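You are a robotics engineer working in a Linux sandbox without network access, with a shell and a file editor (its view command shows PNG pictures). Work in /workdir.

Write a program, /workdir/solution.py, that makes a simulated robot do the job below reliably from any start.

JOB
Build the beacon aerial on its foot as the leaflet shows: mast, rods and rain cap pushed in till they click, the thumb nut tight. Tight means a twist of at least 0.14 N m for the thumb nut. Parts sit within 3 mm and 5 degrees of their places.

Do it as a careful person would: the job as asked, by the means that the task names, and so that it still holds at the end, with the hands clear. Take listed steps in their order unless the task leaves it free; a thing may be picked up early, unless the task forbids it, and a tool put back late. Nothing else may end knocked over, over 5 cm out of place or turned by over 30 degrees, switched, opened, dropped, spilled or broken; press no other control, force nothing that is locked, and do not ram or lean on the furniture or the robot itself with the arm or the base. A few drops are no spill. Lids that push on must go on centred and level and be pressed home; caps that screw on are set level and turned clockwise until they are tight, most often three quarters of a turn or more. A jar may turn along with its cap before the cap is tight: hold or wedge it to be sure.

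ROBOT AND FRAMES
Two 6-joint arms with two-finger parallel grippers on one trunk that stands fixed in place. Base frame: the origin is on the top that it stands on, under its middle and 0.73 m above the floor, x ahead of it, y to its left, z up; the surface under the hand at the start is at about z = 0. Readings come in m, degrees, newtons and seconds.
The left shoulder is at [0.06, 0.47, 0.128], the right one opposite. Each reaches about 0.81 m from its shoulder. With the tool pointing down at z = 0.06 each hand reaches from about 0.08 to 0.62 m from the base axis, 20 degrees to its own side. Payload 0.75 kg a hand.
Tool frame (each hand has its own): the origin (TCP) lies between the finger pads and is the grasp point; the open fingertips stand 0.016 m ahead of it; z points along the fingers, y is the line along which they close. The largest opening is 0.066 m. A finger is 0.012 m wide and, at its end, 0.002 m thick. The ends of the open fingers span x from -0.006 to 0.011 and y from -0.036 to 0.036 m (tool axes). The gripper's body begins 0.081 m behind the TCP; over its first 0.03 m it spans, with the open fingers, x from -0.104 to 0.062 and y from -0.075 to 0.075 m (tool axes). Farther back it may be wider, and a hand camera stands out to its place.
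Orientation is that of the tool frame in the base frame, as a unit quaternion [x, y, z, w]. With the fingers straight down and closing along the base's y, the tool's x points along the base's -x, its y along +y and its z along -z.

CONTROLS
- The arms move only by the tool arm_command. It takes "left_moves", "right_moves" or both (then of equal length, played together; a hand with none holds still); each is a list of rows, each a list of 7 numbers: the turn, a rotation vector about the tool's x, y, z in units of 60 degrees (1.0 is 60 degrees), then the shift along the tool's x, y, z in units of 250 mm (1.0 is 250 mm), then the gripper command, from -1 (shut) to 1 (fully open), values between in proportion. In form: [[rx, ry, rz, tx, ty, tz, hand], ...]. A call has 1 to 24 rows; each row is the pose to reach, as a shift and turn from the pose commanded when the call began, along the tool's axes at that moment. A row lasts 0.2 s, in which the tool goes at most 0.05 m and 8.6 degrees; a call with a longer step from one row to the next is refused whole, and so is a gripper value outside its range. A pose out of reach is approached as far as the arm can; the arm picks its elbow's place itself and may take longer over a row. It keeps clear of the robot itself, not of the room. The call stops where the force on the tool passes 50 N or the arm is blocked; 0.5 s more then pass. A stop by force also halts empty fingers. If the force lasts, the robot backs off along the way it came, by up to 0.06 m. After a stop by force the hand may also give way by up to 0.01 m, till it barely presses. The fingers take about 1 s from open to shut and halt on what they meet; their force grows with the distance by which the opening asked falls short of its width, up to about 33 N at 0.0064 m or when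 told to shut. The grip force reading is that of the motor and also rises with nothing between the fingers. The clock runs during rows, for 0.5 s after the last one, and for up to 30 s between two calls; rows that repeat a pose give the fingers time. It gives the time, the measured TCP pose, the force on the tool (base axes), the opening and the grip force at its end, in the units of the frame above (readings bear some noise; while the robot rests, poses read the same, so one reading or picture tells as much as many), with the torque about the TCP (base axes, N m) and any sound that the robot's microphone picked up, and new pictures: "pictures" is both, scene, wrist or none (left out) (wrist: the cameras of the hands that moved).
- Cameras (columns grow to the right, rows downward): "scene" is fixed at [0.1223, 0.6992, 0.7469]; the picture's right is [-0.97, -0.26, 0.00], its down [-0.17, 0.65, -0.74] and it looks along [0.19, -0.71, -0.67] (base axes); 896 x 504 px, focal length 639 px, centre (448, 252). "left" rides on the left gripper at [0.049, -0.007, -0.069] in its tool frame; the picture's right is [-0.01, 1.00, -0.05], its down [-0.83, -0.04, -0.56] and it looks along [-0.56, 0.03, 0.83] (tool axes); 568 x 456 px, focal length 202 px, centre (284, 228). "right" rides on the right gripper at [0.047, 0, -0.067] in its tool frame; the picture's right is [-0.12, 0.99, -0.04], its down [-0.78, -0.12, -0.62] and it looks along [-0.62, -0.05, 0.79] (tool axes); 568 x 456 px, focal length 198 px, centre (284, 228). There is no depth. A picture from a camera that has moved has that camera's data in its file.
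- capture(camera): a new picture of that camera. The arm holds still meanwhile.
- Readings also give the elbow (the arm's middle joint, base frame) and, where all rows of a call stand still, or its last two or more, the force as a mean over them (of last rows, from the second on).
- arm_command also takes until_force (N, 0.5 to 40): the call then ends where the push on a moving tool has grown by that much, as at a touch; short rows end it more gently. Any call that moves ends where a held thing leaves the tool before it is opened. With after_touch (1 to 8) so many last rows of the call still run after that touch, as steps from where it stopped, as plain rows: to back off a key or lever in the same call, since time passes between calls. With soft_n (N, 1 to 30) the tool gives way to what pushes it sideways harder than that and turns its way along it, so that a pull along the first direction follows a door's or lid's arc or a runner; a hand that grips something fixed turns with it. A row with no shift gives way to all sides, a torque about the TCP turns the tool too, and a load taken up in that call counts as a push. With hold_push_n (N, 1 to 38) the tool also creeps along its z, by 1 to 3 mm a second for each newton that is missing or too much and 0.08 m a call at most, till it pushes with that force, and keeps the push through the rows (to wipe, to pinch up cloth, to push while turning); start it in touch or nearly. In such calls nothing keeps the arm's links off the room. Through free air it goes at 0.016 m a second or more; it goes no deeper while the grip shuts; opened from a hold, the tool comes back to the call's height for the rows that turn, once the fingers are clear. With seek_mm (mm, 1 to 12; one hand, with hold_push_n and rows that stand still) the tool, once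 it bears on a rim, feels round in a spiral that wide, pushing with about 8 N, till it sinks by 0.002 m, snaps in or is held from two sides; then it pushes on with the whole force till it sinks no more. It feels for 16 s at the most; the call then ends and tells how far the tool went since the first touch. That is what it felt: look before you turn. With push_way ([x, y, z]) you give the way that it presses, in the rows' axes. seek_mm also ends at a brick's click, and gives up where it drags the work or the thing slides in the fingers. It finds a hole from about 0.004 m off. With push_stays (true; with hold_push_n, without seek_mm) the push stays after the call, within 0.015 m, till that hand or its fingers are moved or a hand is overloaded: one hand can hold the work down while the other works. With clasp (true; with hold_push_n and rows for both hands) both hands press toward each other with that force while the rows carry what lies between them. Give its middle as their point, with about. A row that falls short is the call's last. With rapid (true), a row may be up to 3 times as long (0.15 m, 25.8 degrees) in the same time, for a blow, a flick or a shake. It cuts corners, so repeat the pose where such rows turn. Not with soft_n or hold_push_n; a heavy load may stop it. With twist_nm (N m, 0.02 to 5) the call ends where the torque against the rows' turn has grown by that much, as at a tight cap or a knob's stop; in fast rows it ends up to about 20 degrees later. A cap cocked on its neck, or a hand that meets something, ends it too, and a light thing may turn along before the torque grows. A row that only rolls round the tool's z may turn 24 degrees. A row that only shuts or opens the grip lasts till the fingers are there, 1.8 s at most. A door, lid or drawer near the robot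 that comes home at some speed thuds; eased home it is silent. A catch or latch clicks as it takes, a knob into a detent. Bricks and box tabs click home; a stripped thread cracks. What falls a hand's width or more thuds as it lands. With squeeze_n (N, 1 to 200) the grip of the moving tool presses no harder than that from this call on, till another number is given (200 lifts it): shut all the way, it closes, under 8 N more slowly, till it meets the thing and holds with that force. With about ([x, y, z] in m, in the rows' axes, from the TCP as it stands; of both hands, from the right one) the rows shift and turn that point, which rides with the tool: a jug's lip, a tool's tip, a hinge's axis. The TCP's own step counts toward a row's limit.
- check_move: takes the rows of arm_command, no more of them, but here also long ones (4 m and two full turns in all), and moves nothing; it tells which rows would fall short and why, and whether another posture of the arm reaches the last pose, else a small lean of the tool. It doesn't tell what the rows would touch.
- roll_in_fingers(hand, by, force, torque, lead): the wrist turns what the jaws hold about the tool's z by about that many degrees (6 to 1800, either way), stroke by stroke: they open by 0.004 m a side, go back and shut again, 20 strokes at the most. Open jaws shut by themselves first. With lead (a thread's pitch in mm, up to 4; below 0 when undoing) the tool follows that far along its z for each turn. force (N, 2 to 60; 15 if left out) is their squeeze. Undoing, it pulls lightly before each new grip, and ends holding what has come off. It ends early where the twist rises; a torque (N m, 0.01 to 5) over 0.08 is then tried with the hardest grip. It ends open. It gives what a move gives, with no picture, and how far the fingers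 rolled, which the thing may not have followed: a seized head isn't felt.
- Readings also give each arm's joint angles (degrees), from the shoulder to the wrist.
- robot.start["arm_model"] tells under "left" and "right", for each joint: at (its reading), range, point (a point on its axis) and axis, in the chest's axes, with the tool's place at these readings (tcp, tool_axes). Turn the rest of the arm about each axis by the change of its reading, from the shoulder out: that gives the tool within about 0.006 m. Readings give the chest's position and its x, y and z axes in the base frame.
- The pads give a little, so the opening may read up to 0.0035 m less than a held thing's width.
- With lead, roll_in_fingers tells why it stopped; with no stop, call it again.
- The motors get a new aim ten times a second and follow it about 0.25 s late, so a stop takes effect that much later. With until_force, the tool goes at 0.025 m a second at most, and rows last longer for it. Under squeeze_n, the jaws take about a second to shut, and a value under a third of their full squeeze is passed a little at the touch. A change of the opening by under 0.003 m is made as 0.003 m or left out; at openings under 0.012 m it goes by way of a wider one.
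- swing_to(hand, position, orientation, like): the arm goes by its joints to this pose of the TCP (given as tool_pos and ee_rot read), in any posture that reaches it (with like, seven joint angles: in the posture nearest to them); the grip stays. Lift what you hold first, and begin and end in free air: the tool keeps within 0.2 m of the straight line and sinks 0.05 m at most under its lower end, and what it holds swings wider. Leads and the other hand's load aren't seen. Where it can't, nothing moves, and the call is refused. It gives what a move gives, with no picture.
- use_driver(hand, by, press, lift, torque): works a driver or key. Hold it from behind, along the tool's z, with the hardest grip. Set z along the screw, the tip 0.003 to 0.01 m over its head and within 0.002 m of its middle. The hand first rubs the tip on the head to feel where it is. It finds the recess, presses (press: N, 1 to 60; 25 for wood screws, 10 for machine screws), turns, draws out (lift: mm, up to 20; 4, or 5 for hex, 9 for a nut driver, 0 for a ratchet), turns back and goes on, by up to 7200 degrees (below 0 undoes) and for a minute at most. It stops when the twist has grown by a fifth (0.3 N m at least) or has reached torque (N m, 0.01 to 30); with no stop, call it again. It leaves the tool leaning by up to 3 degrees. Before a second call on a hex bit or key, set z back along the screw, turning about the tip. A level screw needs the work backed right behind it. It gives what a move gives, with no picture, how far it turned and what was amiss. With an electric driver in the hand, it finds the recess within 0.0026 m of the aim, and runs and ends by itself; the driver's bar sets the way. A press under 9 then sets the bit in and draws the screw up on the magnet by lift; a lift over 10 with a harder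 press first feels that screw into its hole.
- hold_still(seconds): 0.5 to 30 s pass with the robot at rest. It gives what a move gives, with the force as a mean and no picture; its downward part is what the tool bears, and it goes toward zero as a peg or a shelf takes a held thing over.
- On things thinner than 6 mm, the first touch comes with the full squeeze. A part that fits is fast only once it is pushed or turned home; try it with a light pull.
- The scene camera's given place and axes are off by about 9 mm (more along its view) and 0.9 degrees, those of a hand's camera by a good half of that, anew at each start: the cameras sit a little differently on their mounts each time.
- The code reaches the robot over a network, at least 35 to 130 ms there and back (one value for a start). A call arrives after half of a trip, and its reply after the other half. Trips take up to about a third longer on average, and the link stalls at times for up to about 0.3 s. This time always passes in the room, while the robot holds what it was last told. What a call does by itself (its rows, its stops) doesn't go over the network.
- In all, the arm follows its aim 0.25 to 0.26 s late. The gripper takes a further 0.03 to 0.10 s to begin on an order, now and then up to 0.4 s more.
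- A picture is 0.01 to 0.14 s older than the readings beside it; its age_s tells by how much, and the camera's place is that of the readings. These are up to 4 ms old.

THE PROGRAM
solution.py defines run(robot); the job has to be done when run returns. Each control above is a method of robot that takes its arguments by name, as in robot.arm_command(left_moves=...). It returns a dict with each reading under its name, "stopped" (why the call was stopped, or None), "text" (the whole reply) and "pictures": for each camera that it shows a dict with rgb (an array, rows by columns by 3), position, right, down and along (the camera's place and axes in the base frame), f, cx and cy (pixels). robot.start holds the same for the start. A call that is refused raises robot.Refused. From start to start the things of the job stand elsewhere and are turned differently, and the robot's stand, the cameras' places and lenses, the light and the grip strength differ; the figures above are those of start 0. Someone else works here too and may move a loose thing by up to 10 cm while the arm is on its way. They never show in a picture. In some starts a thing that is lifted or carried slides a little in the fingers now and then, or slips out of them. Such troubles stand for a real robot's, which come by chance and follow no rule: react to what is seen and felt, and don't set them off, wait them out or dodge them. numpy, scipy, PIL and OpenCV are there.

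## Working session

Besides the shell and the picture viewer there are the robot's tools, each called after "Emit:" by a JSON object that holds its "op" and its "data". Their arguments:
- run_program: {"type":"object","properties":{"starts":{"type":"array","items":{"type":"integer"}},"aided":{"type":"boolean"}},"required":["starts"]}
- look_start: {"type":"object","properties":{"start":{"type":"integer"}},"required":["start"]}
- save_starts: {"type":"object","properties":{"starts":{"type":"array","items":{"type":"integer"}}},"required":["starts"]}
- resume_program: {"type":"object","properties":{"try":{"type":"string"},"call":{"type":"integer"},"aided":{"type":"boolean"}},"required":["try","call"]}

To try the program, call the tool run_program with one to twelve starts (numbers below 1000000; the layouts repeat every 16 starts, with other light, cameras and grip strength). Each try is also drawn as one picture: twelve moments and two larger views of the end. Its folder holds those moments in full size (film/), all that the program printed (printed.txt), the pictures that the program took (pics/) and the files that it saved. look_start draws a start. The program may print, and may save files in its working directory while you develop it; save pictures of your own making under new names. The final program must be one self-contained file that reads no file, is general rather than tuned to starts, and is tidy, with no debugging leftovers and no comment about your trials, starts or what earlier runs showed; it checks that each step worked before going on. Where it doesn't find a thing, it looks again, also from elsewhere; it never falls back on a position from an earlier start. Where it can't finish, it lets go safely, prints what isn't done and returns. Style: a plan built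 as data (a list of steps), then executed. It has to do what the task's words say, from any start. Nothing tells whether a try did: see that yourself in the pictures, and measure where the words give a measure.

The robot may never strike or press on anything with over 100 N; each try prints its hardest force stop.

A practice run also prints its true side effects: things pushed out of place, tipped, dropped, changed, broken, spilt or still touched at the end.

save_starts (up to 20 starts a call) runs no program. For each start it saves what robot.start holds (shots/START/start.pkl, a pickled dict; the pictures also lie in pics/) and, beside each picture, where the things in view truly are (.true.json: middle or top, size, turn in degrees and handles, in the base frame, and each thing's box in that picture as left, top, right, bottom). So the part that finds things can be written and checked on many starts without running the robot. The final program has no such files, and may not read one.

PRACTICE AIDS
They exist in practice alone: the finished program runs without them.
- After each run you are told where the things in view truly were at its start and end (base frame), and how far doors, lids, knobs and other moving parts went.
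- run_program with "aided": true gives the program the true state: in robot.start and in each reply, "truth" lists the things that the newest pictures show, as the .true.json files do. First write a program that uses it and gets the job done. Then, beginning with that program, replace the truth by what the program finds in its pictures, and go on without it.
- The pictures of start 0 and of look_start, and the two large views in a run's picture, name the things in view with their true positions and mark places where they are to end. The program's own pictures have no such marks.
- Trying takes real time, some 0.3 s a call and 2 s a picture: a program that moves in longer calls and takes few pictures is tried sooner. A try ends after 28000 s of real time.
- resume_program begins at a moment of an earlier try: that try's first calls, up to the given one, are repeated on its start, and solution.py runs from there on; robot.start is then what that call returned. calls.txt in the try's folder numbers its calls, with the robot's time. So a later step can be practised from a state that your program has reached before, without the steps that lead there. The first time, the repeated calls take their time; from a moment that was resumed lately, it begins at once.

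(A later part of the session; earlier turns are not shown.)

Emit:
{"op": "resume_program", "data": {"try": "016_start4", "call": 131}}

```text
start 4: the program ran to its end; ended at 537 s after 264 calls; force stops 0; side effects: ba nut is still touched; picture: runs/019_start4/film.png
truly, at the start (base frame, m): reflector hub middle [0.179, 0.117, 0.006], turned 131.0 degrees; feed hub middle [0.426, -0.083, 0.009], turned -119.0 degrees; aerial mast middle [0.332, -0.073, 0.072], turned -75.0 degrees; reflector rod middle [0.374, 0.352, 0.017], turned -128.0 degrees; reflector rod middle [0.35, 0.321, 0.017], turned -128.0 degrees; reflector rod middle [0.326, 0.291, 0.017], turned -128.0 degrees; reflector rod middle [0.302, 0.261, 0.017], turned -128.0 degrees; dipole rod middle [0.196, -0.165, 0.017], turned -77.0 degrees; dipole rod middle [0.204, -0.203, 0.017], turned -77.0 degrees; dipole rod middle [0.213, -0.241, 0.017], turned -77.0 degrees; dipole rod middle [0.221, -0.279, 0.017], turned -77.0 degrees; thumb nut middle [0.382, 0.084, 0.002], turned -124.0 degrees; rain cap middle [0.236, -0.088, 0.009], turned 66.0 degrees; reflector rod rack middle [0.347, 0.299, 0.006], turned -128.0 degrees; mast block middle [0.332, -0.073, 0.004], turned -84.0 degrees; dipole rod rack middle [0.229, -0.217, 0.006], turned -77.0 degrees
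truly, at the end (base frame, m): reflector hub middle [0.29, 0.106, 0.045], turned 130.0 degrees; feed hub middle [0.29, 0.106, 0.17], turned 128.0 degrees; aerial mast middle [0.29, 0.106, 0.128], turned -52.0 degrees; reflector rod middle [0.368, 0.17, 0.042], turned -50.0 degrees; reflector rod middle [0.213, 0.042, 0.042], turned 130.0 degrees; reflector rod middle [0.353, 0.03, 0.045], turned -140.0 degrees; reflector rod middle [0.228, 0.181, 0.045], turned 40.0 degrees; dipole rod middle [0.196, -0.165, 0.017], turned -77.0 degrees; dipole rod middle [0.204, -0.203, 0.017], turned -77.0 degrees; dipole rod middle [0.213, -0.241, 0.017], turned -77.0 degrees; dipole rod middle [0.221, -0.279, 0.017], turned -77.0 degrees; thumb nut middle [0.29, 0.106, 0.193], turned 156.0 degrees; rain cap middle [0.236, -0.088, 0.009], turned 66.0 degrees; mast block middle [0.328, -0.068, 0.004], turned -80.0 degrees; reflector rod rack middle [0.346, 0.299, 0.006], turned -128.0 degrees; dipole rod rack middle [0.229, -0.217, 0.006], turned -77.0 degrees
```

```bash
cd /workdir && cut -c1-130 runs/019_start4/log.txt | grep -v "track.* ok" | grep -v inch | sed 's/ rot \[[^]]*\]//' | head -100
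```

```text
[131 0s] restore off [-0.1  0.1 -0.1]
[131 0s] restore off [0. 0. 0.]
[131 0s] CHECKPOINT 2
[131 0s] plan reflector rod 2 left -0.5066122081687341 None
[141 199s] grip reflector rod 2 11.2 of 12.3
[158 222s] push gap 9.8 lat [ 0.1 -0.2 -0.4] F -0.0 of 0 [ 0.1 -0.2 -0.2]
[159 223s] push gap 9.8 lat [ 0.1 -0.2 -0.4] F 1.9 of 0 [1.9 0.6 1.2]
[160 224s] push gap 0.9 lat [-0.3  0.4  0.3] F 1.7 of 3 [1.5 0.9 1.4]
[161 225s] push gap 0.6 lat [ 0.6 -0.8  0.2] F 4.5 of 2 [2.2 4.5 2.3]
[162 226s] push gap 0.6 lat [ 0.6 -0.8  0.2] F 7.6 of 5 [5.6 5.2 1.4]
[163 227s] push gap 0.6 lat [ 0.8 -1.1  0.2] F 11.9 of 8 [10.   6.5  2.4]
[164 228s] push gap 0.6 lat [ 0.8 -1.1  0.2] F 15.0 of 11 [11.4  9.8  3.3]
[166 230s] SEATED reflector rod 2 [0.  0.2 1.9] [ 1.5 -0.6 -0. ]
[169 234s] RESULT reflector rod 2 [0.8 0.  2. ] [-0.3  1.9  0. ]
[169 234s] CHECKPOINT 3
[169 234s] plan reflector rod 3 left -0.5680474237283162 None
[177 247s] grip reflector rod 3 11.2 of 12.3
[194 269s] push gap 9.6 lat [ 0.2  0.1 -0.4] F -0.2 of 0 [0.5 0.2 1.1]
[195 270s] push gap 9.3 lat [ 0.2  0.2 -0.3] F 1.8 of 0 [-0.8  1.6  0.7]
[196 271s] push gap 5.5 lat [ 0.3  0.2 -0.3] F -2.9 of 3 [ 1.3 -2.7  2.1]
[197 272s] push gap 0.4 lat [0.1 0.1 0.1] F 1.2 of 2 [-0.5  1.1  1.9]
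[198 273s] push gap 0.2 lat [-0.1 -0.1 -0.8] F 10.5 of 1 [-5.6  9.   4.4]
[199 274s] push gap -0.0 lat [-0.2 -0.1 -0.8] F 11.3 of 4 [-6.3  9.4  3.6]
[200 275s] TEXT ['heard: snap']
[200 275s] push gap -1.0 lat [-0.2 -0.1 -0.5] F 15.6 of 7 [-9.1 12.7  4. ]
[202 276s] SEATED reflector rod 3 [0.9 0.1 0. ] [-0.1 -0.8 -0. ]
[205 281s] RESULT reflector rod 3 [1.5 0.1 0.6] [-0.  -1.2 -0. ]
[205 281s] CHECKPOINT 4
[205 281s] plan reflector rod 4 left -0.4386800234844809 None
[214 294s] grip reflector rod 4 11.2 of 12.3
[228 312s] push gap 10.9 lat [ 0.  -0.   0.9] F -0.6 of 0 [ 0.2  0.8 -0.1]
[229 313s] push gap 9.6 lat [ 0.1 -0.1  0.7] F -0.7 of 0 [ 0.6  0.4 -0.8]
[230 314s] push gap 9.4 lat [ 0.5 -0.6  0.7] F -0.6 of 0 [ 0.7  0.  -1.3]
[231 315s] push gap 0.9 lat [ 0.4 -0.5  0.7] F 0.9 of 3 [-1.9  0.9 -0.6]
[232 316s] push gap 0.7 lat [ 0.5 -0.6  0.4] F 2.7 of 2 [-1.9 -2.  -0.2]
[233 317s] push gap 0.6 lat [ 0.7 -0.8  0.4] F 6.2 of 5 [-6.1 -2.3 -1.7]
[234 318s] push gap 0.6 lat [ 1.  -1.2  0.1] F 11.6 of 8 [-9.6 -6.6  1.7]
[235 318s] push gap 0.6 lat [ 1.  -1.3  0.1] F 13.5 of 11 [-11.3  -7.4  -0.9]
[237 321s] SEATED reflector rod 4 [0.8 0.2 1.2] [ 0.  -0.2  0. ]
[240 325s] RESULT reflector rod 4 [0.8 0.1 1.7] [ 0.1 -1.5 -0. ]
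[240 325s] CHECKPOINT 5
[240 325s] plan mast left -0.33186766530630935 None
[250 342s] grip mast 20.1 of 21.1
[267 363s] push gap 21.9 lat [-0.6 -0.6 -0. ] F 0.2 of 0 [-0.5  0.9 -0.2]
[268 364s] push gap 21.0 lat [-0.2 -0.7 -0. ] F 3.8 of 0 [ 0.7 -1.  -3.8]
[269 365s] push gap 21.0 lat [-0.2 -0.6 -0. ] F 4.2 of 0 [ 1.2 -1.8 -4.2]
[270 366s] push gap 16.5 lat [ 0.  -0.8 -0. ] F 1.2 of 3 [-2.   1.4 -1.2]
[271 367s] push gap 11.5 lat [ 0.  -0.5 -0. ] F -0.2 of 2 [-1.2  1.1  0.2]
[272 368s] push gap 5.6 lat [ 0.3 -0.8 -0. ] F -0.4 of 1 [-0.3  0.8  0.4]
[273 369s] push gap 2.1 lat [-0.2 -0.4 -0. ] F 6.7 of 0 [ 3.  -2.4 -6.7]
[274 370s] push gap 2.0 lat [-0.2 -0.4 -0. ] F 10.4 of 0 [  4.4  -4.6 -10.4]
[275 371s] push gap 2.0 lat [-0.2 -0.4 -0. ] F 12.0 of 3 [  2.7  -3.2 -12. ]
[276 372s] push gap 1.8 lat [ 0.  -0.6 -0. ] F 14.3 of 6 [  1.3   1.  -14.3]
[277 373s] push gap 1.8 lat [ 0.  -0.5 -0. ] F 14.2 of 9 [  0.    0.6 -14.2]
[278 374s] TEXT ['heard: snap']
[278 374s] push gap 0.5 lat [ 1.  -1.2 -0. ] F 15.5 of 12 [  0.6  -1.1 -15.5]
[280 376s] SEATED mast [0.1 0.8 0.6] [-0.1  0.1  0.1]
[283 380s] RESULT mast [0.1 0.8 1.1] [-0.3  0.   0.1]
[283 380s] CHECKPOINT 6
[283 380s] plan feed hub right -1.0839151244385332 [150. 125.   0.]
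[297 404s] grip feed hub 48.0 of 48.0
[307 421s] push gap 3.4 lat [-1.4 -1.7  0. ] F 0.6 of 0 [ 1.4 -0.9 -0.6]
[308 422s] push gap -1.6 lat [-1.  -0.2  0. ] F 3.7 of 3 [ 1.4  2.8 -3.7]
[309 423s] push gap -1.6 lat [-1.1 -2.6  0. ] F 4.5 of 2 [ 0.9  0.7 -4.5]
[312 427s] plan feed hub left -0.4465060316582386 None
[325 452s] grip feed hub 48.0 of 48.1
[339 471s] push gap 40.6 lat [-0.2 -0.2  0. ] F 0.0 of 0 [ 1.3 -2.   0. ]
[340 472s] push gap 39.1 lat [-0.3  0.1 -0. ] F -0.9 of 0 [ 0.5 -2.8  0.9]
[341 473s] push gap 37.3 lat [-0.   0.2 -0. ] F 0.2 of 0 [ 0.6 -3.  -0.2]
[342 474s] push gap 35.3 lat [ 0.1  0.3 -0. ] F -1.1 of 0 [ 0.8 -2.4  1.1]
[343 474s] push gap 33.4 lat [ 0.3 -0.1  0. ] F 0.5 of 0 [ 1.8 -2.1 -0.5]
[344 475s] push gap 31.6 lat [ 0.6 -0.5  0. ] F -0.9 of 0 [ 1.2 -1.7  0.9]
[345 476s] push gap 29.1 lat [ 0.1 -1.3  0. ] F -0.7 of 0 [ 1.3 -3.1  0.7]
[346 477s] push gap 28.8 lat [-0.3 -0.4  0. ] F -0.2 of 0 [ 1.2 -2.8  0.2]
[347 478s] push gap 24.0 lat [ 0.5 -1.9  0. ] F -1.6 of 3 [ 2.6 -3.6  1.6]
[348 479s] push gap 21.9 lat [ 0.4 -2.3  0. ] F 0.0 of 2 [ 1.8 -4.   0. ]
[349 480s] push gap 21.2 lat [ 0.1 -1.5  0. ] F 0.6 of 1 [ 2.1 -3.7 -0.6]
[350 481s] push gap 17.7 lat [ 0.2 -0.9  0. ] F 1.1 of 4 [-0.1 -2.3 -1.1]
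[351 482s] push gap 15.9 lat [ 0.2 -0.9  0. ] F 1.2 of 3 [ 1.2 -2.3 -1.2]
[352 483s] push gap 15.1 lat [ 0.3 -0.9  0. ] F -0.3 of 2 [ 0.  -1.2  0.3]
[353 484s] push gap 11.9 lat [ 0.3 -1.   0. ] F -0.3 of 5 [-0.9  1.4  0.3]
[354 485s] push gap 8.7 lat [ 0.4 -0.9  0. ] F 0.4 of 4 [-1.  -0.9 -0.4]
[355 486s] push gap 6.1 lat [ 0.3 -1.   0. ] F 0.6 of 3 [-0.6 -1.  -0.6]
[356 487s] push gap 5.1 lat [ 0.2 -1.   0. ] F -0.4 of 2 [ 1.4 -2.4  0.4]
[357 488s] push gap 1.3 lat [ 0.3 -0.9  0. ] F -0.5 of 5 [ 1.  -1.2  0.5]
[358 489s] push gap 0.3 lat [-0.1 -0.4  0. ] F 9.1 of 4 [ 2.7 -3.6 -9.1]
[360 491s] SEATED feed hub [-0.4 -0.1  0.1] [-0.4  0.3 -0.3]
[363 495s] RESULT feed hub [-0.4  0.6 -0.1] [-0.5  0.  -0. ]
[363 495s] CHECKPOINT 7
[363 495s] plan thumb nut left -1.1465583446436622 None
[371 508s] grip thumb nut 23.2 of 25.0
[385 527s] push gap 16.1 lat [-0.2 -0.1 -0. ] F 0.9 of 0 [ 0.1 -0.8 -0.9]
[386 528s] push gap 15.4 lat [-0.1  0.3 -0. ] F -0.2 of 0 [ 1.  -2.2  0.2]
[387 529s] push gap 14.4 lat [-0.2 -0.  -0. ] F 0.2 of 0 [ 0.3 -1.7 -0.2]
[388 530s] push gap 12.4 lat [-0.1 -0.1 -0. ] F 0.8 of 0 [-0.4 -1.6 -0.8]
[389 531s] push gap 8.9 lat [-0.1 -0.4  0. ] F 0.1 of 0 [ 0.6 -1.  -0.1]
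[390 532s] push gap 5.7 lat [-0.3  0.1 -0. ] F 0.1 of 0 [ 0.5 -1.9 -0.1]
[391 533s] push gap 4.1 lat [-0.5  0.4 -0. ] F 2.2 of 0 [ 0.4  0.  -2.2]
[392 534s] push gap 4.1 lat [-0.5  0.4 -0. ] F 2.6 of 0 [-0.3 -1.  -2.6]
[393 535s] push gap 4.1 lat [-0.5  0.3 -0. ] F 6.6 of 3 [-0.3  1.3 -6.6]
```

```bash
cd /workdir && wc -l src/*.py && cat mk.py && cat d1.py && cat dbg.py
```

```text
  104 src/arm.py
  118 src/belief.py
  199 src/build.py
  141 src/fit.py
   47 src/geo.py
  129 src/grasps.py
   69 src/parts.py
   45 src/paths.py
  101 src/rig.py
   58 src/room.py
  112 src/shape.py
  141 src/view.py
 1264 total
"""python3 mk.py driver.py [statefile]  -> dev solution.py ;  python3 mk.py -> final"""
import sys,base64,zlib,pickle
ORDER='geo shape fit parts arm belief view room paths grasps rig build'.split()
s=''.join(open(f'src/{n}.py').read() for n in ORDER)
if len(sys.argv)>1:
    s+=open('dbg.py').read(); st=None
    if len(sys.argv)>2: raw=open(sys.argv[2],'rb').read(); st=base64.b64encode(zlib.compress(raw)); print('resume at call',pickle.loads(raw)['n'])
    m=pickle.load(open('shots/4/start.pkl','rb'))
    for p in m['pictures'].values(): p['rgb']=[[[0]*3]*8]*8
    s+=f'STATE={st!r}\nMODEL={pickle.dumps(m)!r}\n'+open(sys.argv[1]).read()+'''
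_run=run
def run(robot):
    try: _run(robot)
    except Exception: note('CRASH',traceback.format_exc())
'''
open('solution.py','w').write(s); compile(s,'solution.py','exec'); print(len(s.split('\n')),'lines')
def run(robot):
    if STATE: b,i0=restore(robot,STATE)
    else: b=Builder(robot); b.take_stock(); i0=0; note(b.belief.things)
    for i in range(i0,13):
        checkpoint(b,i); b.mount(PLAN[i])
    checkpoint(b,i+1)


# ---- development hooks
import pickle, base64, zlib, traceback
np.set_printoptions(precision=1, suppress=True, linewidth=200)
_log = open('log.txt', 'w'); _n = [0]; _t = [0]; _views = []; _truth = [[]]
def note(*a): print('[%d %.0fs]' % (_n[0], _t[0]), *a, file=_log, flush=True)
_take = Rig.take
def _take2(self, reply):
    _n[0] += 1; _t[0] = reply['time_s']
    if reply.get('pictures'): _truth[0] = reply.get('truth', [])
    extra = [l for l in reply['text'].split('\n') if l.strip() and not l.startswith(('time_s', 'left_', 'right_', 'chest')) and 'icture' not in l and 'joints allow' not in l]
    if extra: note('TEXT', extra)
    return _take(self, reply)
Rig.take = _take2
_fit, _last = fit, [None]
def fit(picture, shape, guess, prior, blockers=()):
    f = _fit(picture, shape, guess, prior, blockers); _last[0] = (shape, guess, f, blockers); return f
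_track = Rig.track
def _track2(self, view, name, *a, **k):
    ok = _track(self, view, name, *a, **k); shape, guess, f, bl = _last[0]; d = twist(inverse(guess) @ f.frame); p = view.picture
    note('  track', name, 'ok' if ok else 'NO', '%.2f/%d' % (f.share, f.count), d[:3] * 1e3, np.degrees(d[3:]), 's %.3f' % self.belief['size'][0])
    if not hasattr(view, 'im'):
        view.im = cv2.resize((255 * (p.rgb[:, :, ::-1] / 255) ** .7).astype(np.uint8), None, fx=2, fy=2, interpolation=cv2.INTER_CUBIC)
        view.rec = dict(data=view.data, mount=view.arm.mount, width=view.arm.width, holds=view.arm.holds, side=view.arm.side, fits={}, truth=_truth[0])
    for q in p.pixels(outline(p, shape, f.frame, bl)[0]): cv2.circle(view.im, tuple(np.rint(q * 2 + .5).astype(int).tolist()), 1, (0, 255, 0) if ok else (0, 0, 255), -1)
    view.rec['fits'][name] = dict(frame=f.frame, guess=guess, share=f.share, size=f.size, blockers=[(s.solids, fr) for s, fr in bl]); view.rec['camera'] = view.camera
    cv2.imwrite('o%04d.jpg' % view.n, view.im); pickle.dump(view.rec, open('v%04d.pkl' % view.n, 'wb'))
    return ok
Rig.track = _track2
_vinit = View.__init__
def _vinit2(self, belief, arm, data): _vinit(self, belief, arm, data); self.data = data; self.n = _n[0]
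View.__init__ = _vinit2
def checkpoint(b, index):
    plain = lambda bodies: [(s.__dict__, f) for s, f in bodies]
    rest = {k: v for k, v in b.__dict__.items() if k not in ('robot', 'arms', 'belief', 'room', 'views')}
    pickle.dump(dict(n=_n[0], index=index, arms=[a.__dict__ for a in b.arms], belief=b.belief.__dict__, fixtures=plain(b.room.fixtures), racks=plain(b.room.racks), rest=rest), open('state%d.pkl' % index, 'wb'))
    note('CHECKPOINT', index)
def restore(robot, blob):
    s = pickle.loads(zlib.decompress(base64.b64decode(blob)))
    def make(cls, d): o = cls.__new__(cls); o.__dict__.update(d); return o
    b = make(Builder, s['rest']); b.robot = robot; b.arms = [make(Arm, {**Arm(d['side'], pickle.loads(MODEL)).__dict__, **d}) for d in s['arms']]; b.belief = make(Belief, s['belief']); b.room = Room(b.belief, b.arms)
    b.room.fixtures, b.room.racks = ([(make(Shape, d), f) for d, f in s[k]] for k in ('fixtures', 'racks')); _n[0] = s['n']
    for a in b.arms: old = a.read; a.take(robot.start); note('restore off', (a.read - old)[:3, 3] * 1e3)
    return b, s['index']
_play = Rig.play; _moves = []
def _play2(self, arm, poses, **k):
    try: return _play(self, arm, poses, **k)
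    finally:
        _moves.append(dict(n=_n[0], side=arm.side, cmd=arm.solve(poses[-1]), q=arm.solve(arm.read), angles=arm.angles, force=arm.force, rows=len(poses), holds=arm.holds, read=arm.read))
        pickle.dump(_moves, open('moves.pkl', 'wb'))
Rig.play = _play2
```

```bash
cd /workdir && cat src/build.py && cat src/rig.py
```

```text
@dataclass
class Step:
    """A part, the part that takes it, its seat on that in mm, and how many mm before the seat the two meet."""

    part: str
    base: str
    seat: np.ndarray
    depth: float
    finish: str


def rod_steps(kind, hub):
    return [Step(f"{kind} {number}", hub, spun(rad(90 * number)) @ pose(13.3 * X + 12.2 * Z) @ LYING, 12, "click")
            for number in (1, 2, 3, 4)]


PLAN = [
    Step("reflector hub", "foot", pose(38 * Z), 50, "rest"),
    *rod_steps("reflector rod", "reflector hub"),
    Step("mast", "foot", pose(64 * Z), 24, "click"),
    Step("feed hub", "mast", pose(100.5 * Z), 45, "rest"),
    Step("thumb nut", "feed hub", pose(26 * Z), 19, "screw"),
    *rod_steps("dipole rod", "feed hub"),
    Step("rain cap", "feed hub", pose(26 * Z), 19, "click"),
]
SURVEY = ((0.38, 0.22, 0), (0.33, 0.04, 0), (0.18, 0.1, -10), (0.15, 0.25, -75), (0.2, 0.36, 0))


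class Builder(Rig):
    def survey(self):
        views = []
        for arm, (x, y, heading) in product(self.arms, SURVEY):
            self.travel(arm, pose((x, y * arm.sign, 0.24), turn(Z * rad(heading) * arm.sign) @ DOWN))
            views.append(self.look(arm))
        return views

    def take_stock(self):
        views = self.survey()
        sightings = [each for view in views for each in view.sightings("foot") if each.fit.share > 0.68]
        self.belief.adopt("foot", sorted(sightings, key=lambda each: -each.fit.share))
        for kind in sorted({kind_of(step.part) for step in PLAN}, key=lambda kind: (is_rod(kind), kind)):
            names = [step.part for step in PLAN if kind_of(step.part) == kind]
            for name, group in zip(names, find(kind, views)):
                self.belief.adopt(name, group)
                self.room.add_holder(name)
        self.room.add_leaflet(find_leaflet(views))

    def berth(self, step):
        place = self.belief[step.base] @ pose(step.seat[:3, 3] * self.belief.mm, step.seat[:3, :3])
        if is_rod(step.part):
            return Berth(place, [0.022 * place[:3, 2], 0.025 * place[:3, 2] + 0.04 * Z])
        return Berth(place, [(step.depth + 18) * self.belief.mm * Z])

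    def lookouts(self, place):
        """Hands and poses from which to look for something: first over that place, then all over the table."""
        spots = [(arm, place[0] - 0.03, place[1] + aside, 0) for arm in self.arms for aside in (-0.06, 0.06)
                 if arm.sign * place[1] >= 0]
        spots += sorted(((arm, x, y * arm.sign, heading * arm.sign) for arm, (x, y, heading) in product(self.arms, SURVEY)),
                        key=lambda spot: -spot[0].sign * place[1])
        for arm, x, y, heading in spots:
            tools = [arm.raised(pose((max(x, 0.15), y, 0), turn(Z * rad(heading)) @ DOWN), z) for z in (0.2, 0.24, 0.28)]
            gaps = self.room.clearance(arm, tools, OPEN)[0]
            if gaps.max() > 0.015:
                yield arm, tools[np.argmax(gaps > 0.015)]

    def locate(self, name):
        """Looks for a thing that is not where it was thought to be."""
        belief, views = self.belief, []
        taken = [belief[other] for other in belief.things if other != name and kind_of(other) == kind_of(name)]
        for arm, tool in self.lookouts(belief[name][:3, 3]):
            arm.opening = OPEN
            self.travel(arm, tool)
            views.append(self.look(arm))
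            for group in find(kind_of(name), views[-3:], taken) if len(views) > 1 else ():
                note("located", name, group[0].place[:3, 3] * 1e3, support(group))
                return belief.adopt(name, group)
        raise Trouble(f"the {name} is nowhere to be seen")

    def pick(self, name, hold):
        arm, belief = hold.arm, self.belief
        lift = lying_berth(name, belief[name]).shifts[-1]

        def tool(shift):
            return pose(shift) @ belief[name] @ hold.spin @ hold.grasp.tool

        arm.opening = OPEN
        self.travel(arm, tool(lift))
        for shift, within, tries, slack in ((0.5 * lift, 0.003, 3, 3), (0.008 * Z, 0.002, 3, 1), (0 * Z, 0.001, 6, 1)):
            if not self.track(self.look(arm), name, spread(slack, slack)):
                return False
            arm.opening = hold.grasp.opening
            self.glide(arm, tool(shift), within, tries)
        self.set_fingers(arm, 0)
        note("grip", name, "%.1f of %.1f" % (arm.width * 1e3, hold.grasp.width * 1e3))
        arm.holds = name
        belief.put(name, inverse(belief.tool(arm)) @ belief[name], spread(2, 3))
        self.shift(arm, np.r_[lift + 0.01 * Z, 0, 0, 0])
        return self.track(self.look(arm), name)

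    def held_spin(self, name, hold):
        """The turn about its own axis at which the held thing leaves the hand as the hold has it."""
        return nearest_spin(name, np.eye(4), hold.spin @ hold.grasp.tool @ self.belief[name])

    def put_down(self, name, hold, spot):
        arm = hold.arm
        tool = spot @ self.held_spin(name, hold) @ inverse(self.belief[name])
        self.travel(arm, pose(lying_berth(name, spot).shifts[-1]) @ tool)
        self.glide(arm, pose(0.008 * Z) @ tool, 0.002)
        self.push(arm, lambda gap: pose(gap * Z) @ tool, 0.004, 3)
        self.let_go(arm, hold.grasp, lying_berth(name, spot).shifts[-1])

    def sight_joint(self, step, arm, slack):
        belief, view = self.belief, self.look(arm)
        belief.loosen(step.part, spread(slack, slack))
        belief.loosen(step.base, spread(0.2 * slack, np.multiply([0.3, 0.3, 2], slack)) * (step.base != "foot"))
        return all([self.track(view, name) for name in (step.part, step.base)])

    def line_up(self, step, hold):
        belief, arm, spin = self.belief, hold.arm, self.held_spin(step.part, hold)

        def tool(gap):
            return self.berth(step).place @ spin @ pose(gap * Z) @ inverse(belief[step.part])

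        self.travel(arm, pose(self.berth(step).shifts[-1]) @ tool(0))
        for gap, slack in ((0.016, 1), (0.01, 0.3), (0.008, 0.3)):
            self.sight_joint(step, arm, slack)
            self.glide(arm, tool(step.depth * belief.mm + gap), 0.002)
        return tool

    def push(self, arm, tool, depth, most):
        way = unit((tool(0) - tool(1))[:3, 3])
        self.clicked, lags = False, [arm.solve(arm.commanded) - arm.solve(arm.read)]
        for _ in range(12):
            miss = self.miss(arm, tool(0))[:3]
            gap = miss @ way
            note("inch gap %.1f" % (gap * 1e3), "lat", (miss - gap * way) * 1e3, "F %.1f" % (-arm.force @ way))
            if gap < depth + 0.0012:
                break
            self.steer(arm, pose(-0.35 * (miss - gap * way)) @ tool(max(gap - 0.002, depth)))
            lags.append(arm.solve(arm.commanded) - arm.solve(arm.read))
        lag, force, free = np.mean(lags[-2:], 0), 0, arm.force
        for _ in range(45):
            stride = 0.002 if gap > depth - 0.004 else 0.004
            angles = self.belief.angles(arm, tool(gap - stride))
            strain = arm.rates(angles)[:3].T @ (way @ arm.read[:3, :3]) * force / arm.STIFFNESS
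            goal = arm.forward(angles + lag + strain)
            if norm((goal - arm.read)[:3, 3]) > 0.055:
                break
            self.play(arm, straight(arm.commanded, goal, 0.3) + [goal])
            miss = self.miss(arm, tool(0))
            gone, gap = gap - miss[:3] @ way, miss[:3] @ way
            note("push gap %.1f" % (gap * 1e3), "lat", (miss[:3] - gap * way) * 1e3, "rot", np.degrees(miss[3:]), "F %.1f of %.0f" % ((free - arm.force) @ way, force), free - arm.force)
            force = force + 3 if gone < 0.3 * stride else max(force - 1, 0)
            if self.clicked or gap < -0.005 or force > (most if gap < depth - 0.003 else min(most, 10)):
                break
        goal = arm.forward(arm.solve(arm.read) + lag - arm.wound)
        self.play(arm, straight(arm.commanded, goal, 0.3) + [goal])
        return gap

    def let_go(self, arm, grasp, away):
        name = arm.holds
        self.belief.put(name, self.belief.tool(arm) @ self.belief[name], spread(1.5, 2))
        arm.holds = None
        self.set_fingers(arm, grasp.opening)
        self.steer(arm, pose(away) @ self.belief.tool(arm))

    def mount(self, step):
        choosy = True
        while True:
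            carry = plan_carry(self.room, step.part, self.berth(step), choosy)
            note("plan", step.part, carry.take.arm.side, carry.merit, None if carry.spot is None else carry.spot[:3, 3] * 1e3)
            if not self.pick(step.part, carry.take):
                self.locate(step.part)
            elif carry.spot is not None:
                self.put_down(step.part, carry.give, carry.spot)
                choosy = False
            else:
                break
        arm, depth = carry.give.arm, step.depth * self.belief.mm
        tool = self.line_up(step, carry.give)
        if step.finish == "screw":
            self.push(arm, tool, depth, 3)
            self.sight_joint(step, arm, 1)
            checkpoint(self, 100)
            raise Trouble("nut")
        for _ in range(4):
            if self.push(arm, tool, depth, 30 if step.finish == "click" else 6) < depth - 0.003:
                break
            self.glide(arm, tool(depth + 0.008), 0.002)
            self.sight_joint(step, arm, 1)
        self.sight_joint(step, arm, 1)
        d = inverse(self.berth(step).place) @ self.belief.tool(arm) @ self.belief[step.part]
        note("SEATED", step.part, d[:3, 3] * 1e3, np.degrees(turn_vector(d @ nearest_spin(step.part, d, np.eye(4)))))
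        self.let_go(arm, carry.give.grasp, 0.06 * Z)
        self.sight_joint(step, arm, 1)
        d = inverse(self.berth(step).place) @ self.belief[step.part]
        note("RESULT", step.part, d[:3, 3] * 1e3, np.degrees(turn_vector(d @ nearest_spin(step.part, d, np.eye(4)))))


class Trouble(Exception):
    """A step cannot go on as planned."""


class Rig:
    """Moves the hands to true poses and looks through their cameras."""

    def __init__(self, robot):
        self.robot, self.clicked = robot, False
        self.arms = [Arm(side, robot.start) for side in ("left", "right")]
        self.belief = Belief(self.arms)
        self.room = Room(self.belief, self.arms)
        for arm in self.arms:
            picture, prior = Picture(robot.start["pictures"][arm.side]), carried(spread(4, 0.33), arm.mount)
            arm.mount = inverse(fit(picture, Fingers(arm.width), inverse(arm.mount), prior).frame)

    def take(self, reply):
        for arm in self.arms:
            arm.take(reply)
        self.clicked |= bool(re.search("heard:.*(snap|click)", reply["text"]))
        return reply

    def play(self, arm, poses, **options):
        """Commands the poses, one to a row."""
        for first in range(0, len(poses), 20):
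            batch = poses[first:first + 20]
            steps = [twist(inverse(arm.commanded) @ each) for each in batch]
            rows = [np.r_[step[3:] / rad(60), step[:3] / 0.25, 2 * arm.opening / OPEN - 1].tolist() for step in steps]
            reply = self.take(self.robot.arm_command(**{f"{arm.side}_moves": rows}, **options))
            for each in batch:
                arm.order(each)
            if reply["stopped"]:
                arm.order(arm.read)
                raise Trouble(f"the {arm.side} arm was stopped: {reply['stopped']}")
        return reply

    def look(self, arm):
        reply = self.play(arm, [arm.commanded], pictures="wrist")
        self.belief.moved(arm)
        return View(self.belief, arm, reply["pictures"][arm.side])

    def set_fingers(self, arm, opening):
        rows = 2 + int(abs(arm.width - opening) / 0.012)
        arm.opening = opening
        self.play(arm, [arm.commanded] * rows)

    def travel(self, arm, goal):
        """Takes the hand through free air to about that pose, with the other hand out of the way."""
        for other in self.arms:
            if other is not arm and norm((other.read - parking(other))[:3, 3]) > 0.05:
                self.cross(other, parking(other))
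        self.cross(arm, goal)

    def cross(self, arm, goal):
        poses, spare = route(self.room, arm, self.belief.tool(arm), goal)
        if spare < -0.02:
            raise Trouble(f"the {arm.side} hand has no clear way")
        commands = [arm.commanded]
        for each in poses:
            commands += straight(commands[-1], arm.forward(self.belief.angles(arm, each) - arm.SAG), 1.03)
        self.play(arm, commands[1:] + commands[-1:])

    def miss(self, arm, goal):
        """Shift and turn, in the base's axes, that the readings still have to make."""
        wanted = arm.forward(self.belief.angles(arm, goal))
        return np.r_[(wanted - arm.read)[:3, 3], turn_vector(wanted @ inverse(arm.read))]

    def shift(self, arm, step, pace=0.3):
        """Adds a shift and turn in the base's axes to the command."""
        goal = pose(arm.commanded[:3, 3] + step[:3], turn(step[3:]) @ arm.commanded[:3, :3])
        self.play(arm, straight(arm.commanded, goal, pace) + [goal])

    def steer(self, arm, goal):
        """One straight move to a pose near by, which first winds up each joint against its friction."""
        before = arm.solve(arm.read)
        wanted = self.belief.angles(arm, goal) - before
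        wanted *= np.abs(wanted) > rad(0.05)
        winding = (np.sign(wanted) * arm.friction - arm.wound) * (wanted != 0) * 0.85
        start = arm.solve(arm.commanded) + winding
        poses = straight(arm.forward(start), arm.forward(start + wanted), 0.3)
        self.play(arm, poses + poses[-1:] * 2)
        short = (wanted - arm.solve(arm.read) + before) * np.sign(wanted)
        arm.friction = np.clip(arm.friction + 0.08 * np.clip(short, -0.005, 0.005) * (np.abs(winding) > arm.friction), rad(0.03), rad(1))

    def glide(self, arm, goal, within=0.003, tries=3):
        """Goes straight to a pose near by, and makes up for what the soft joints leave over."""
        for _ in range(tries):
            self.steer(arm, goal)
            left = self.miss(arm, goal)
            if norm(left[:3]) < within and norm(left[3:]) < 15 * within:
                break

    def track(self, view, name, slack=spread(1, 1)):
        """Fits a known thing near where it is believed to be, and learns from that."""
        belief, arm = self.belief, view.arm
        others = [other for other in belief.things if other != name and (not is_rod(other) or other == arm.holds)]
        blockers = [(belief.shape(other), belief.in_view(arm, other)[0]) for other in others]
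        found = fit(view.picture, belief.shape(name), belief.in_view(arm, name)[0], belief.doubt(arm, name) + slack, blockers)
        return found.share > 0.45 and found.count >= 15 and belief.learn(arm, name, found, 60)
```

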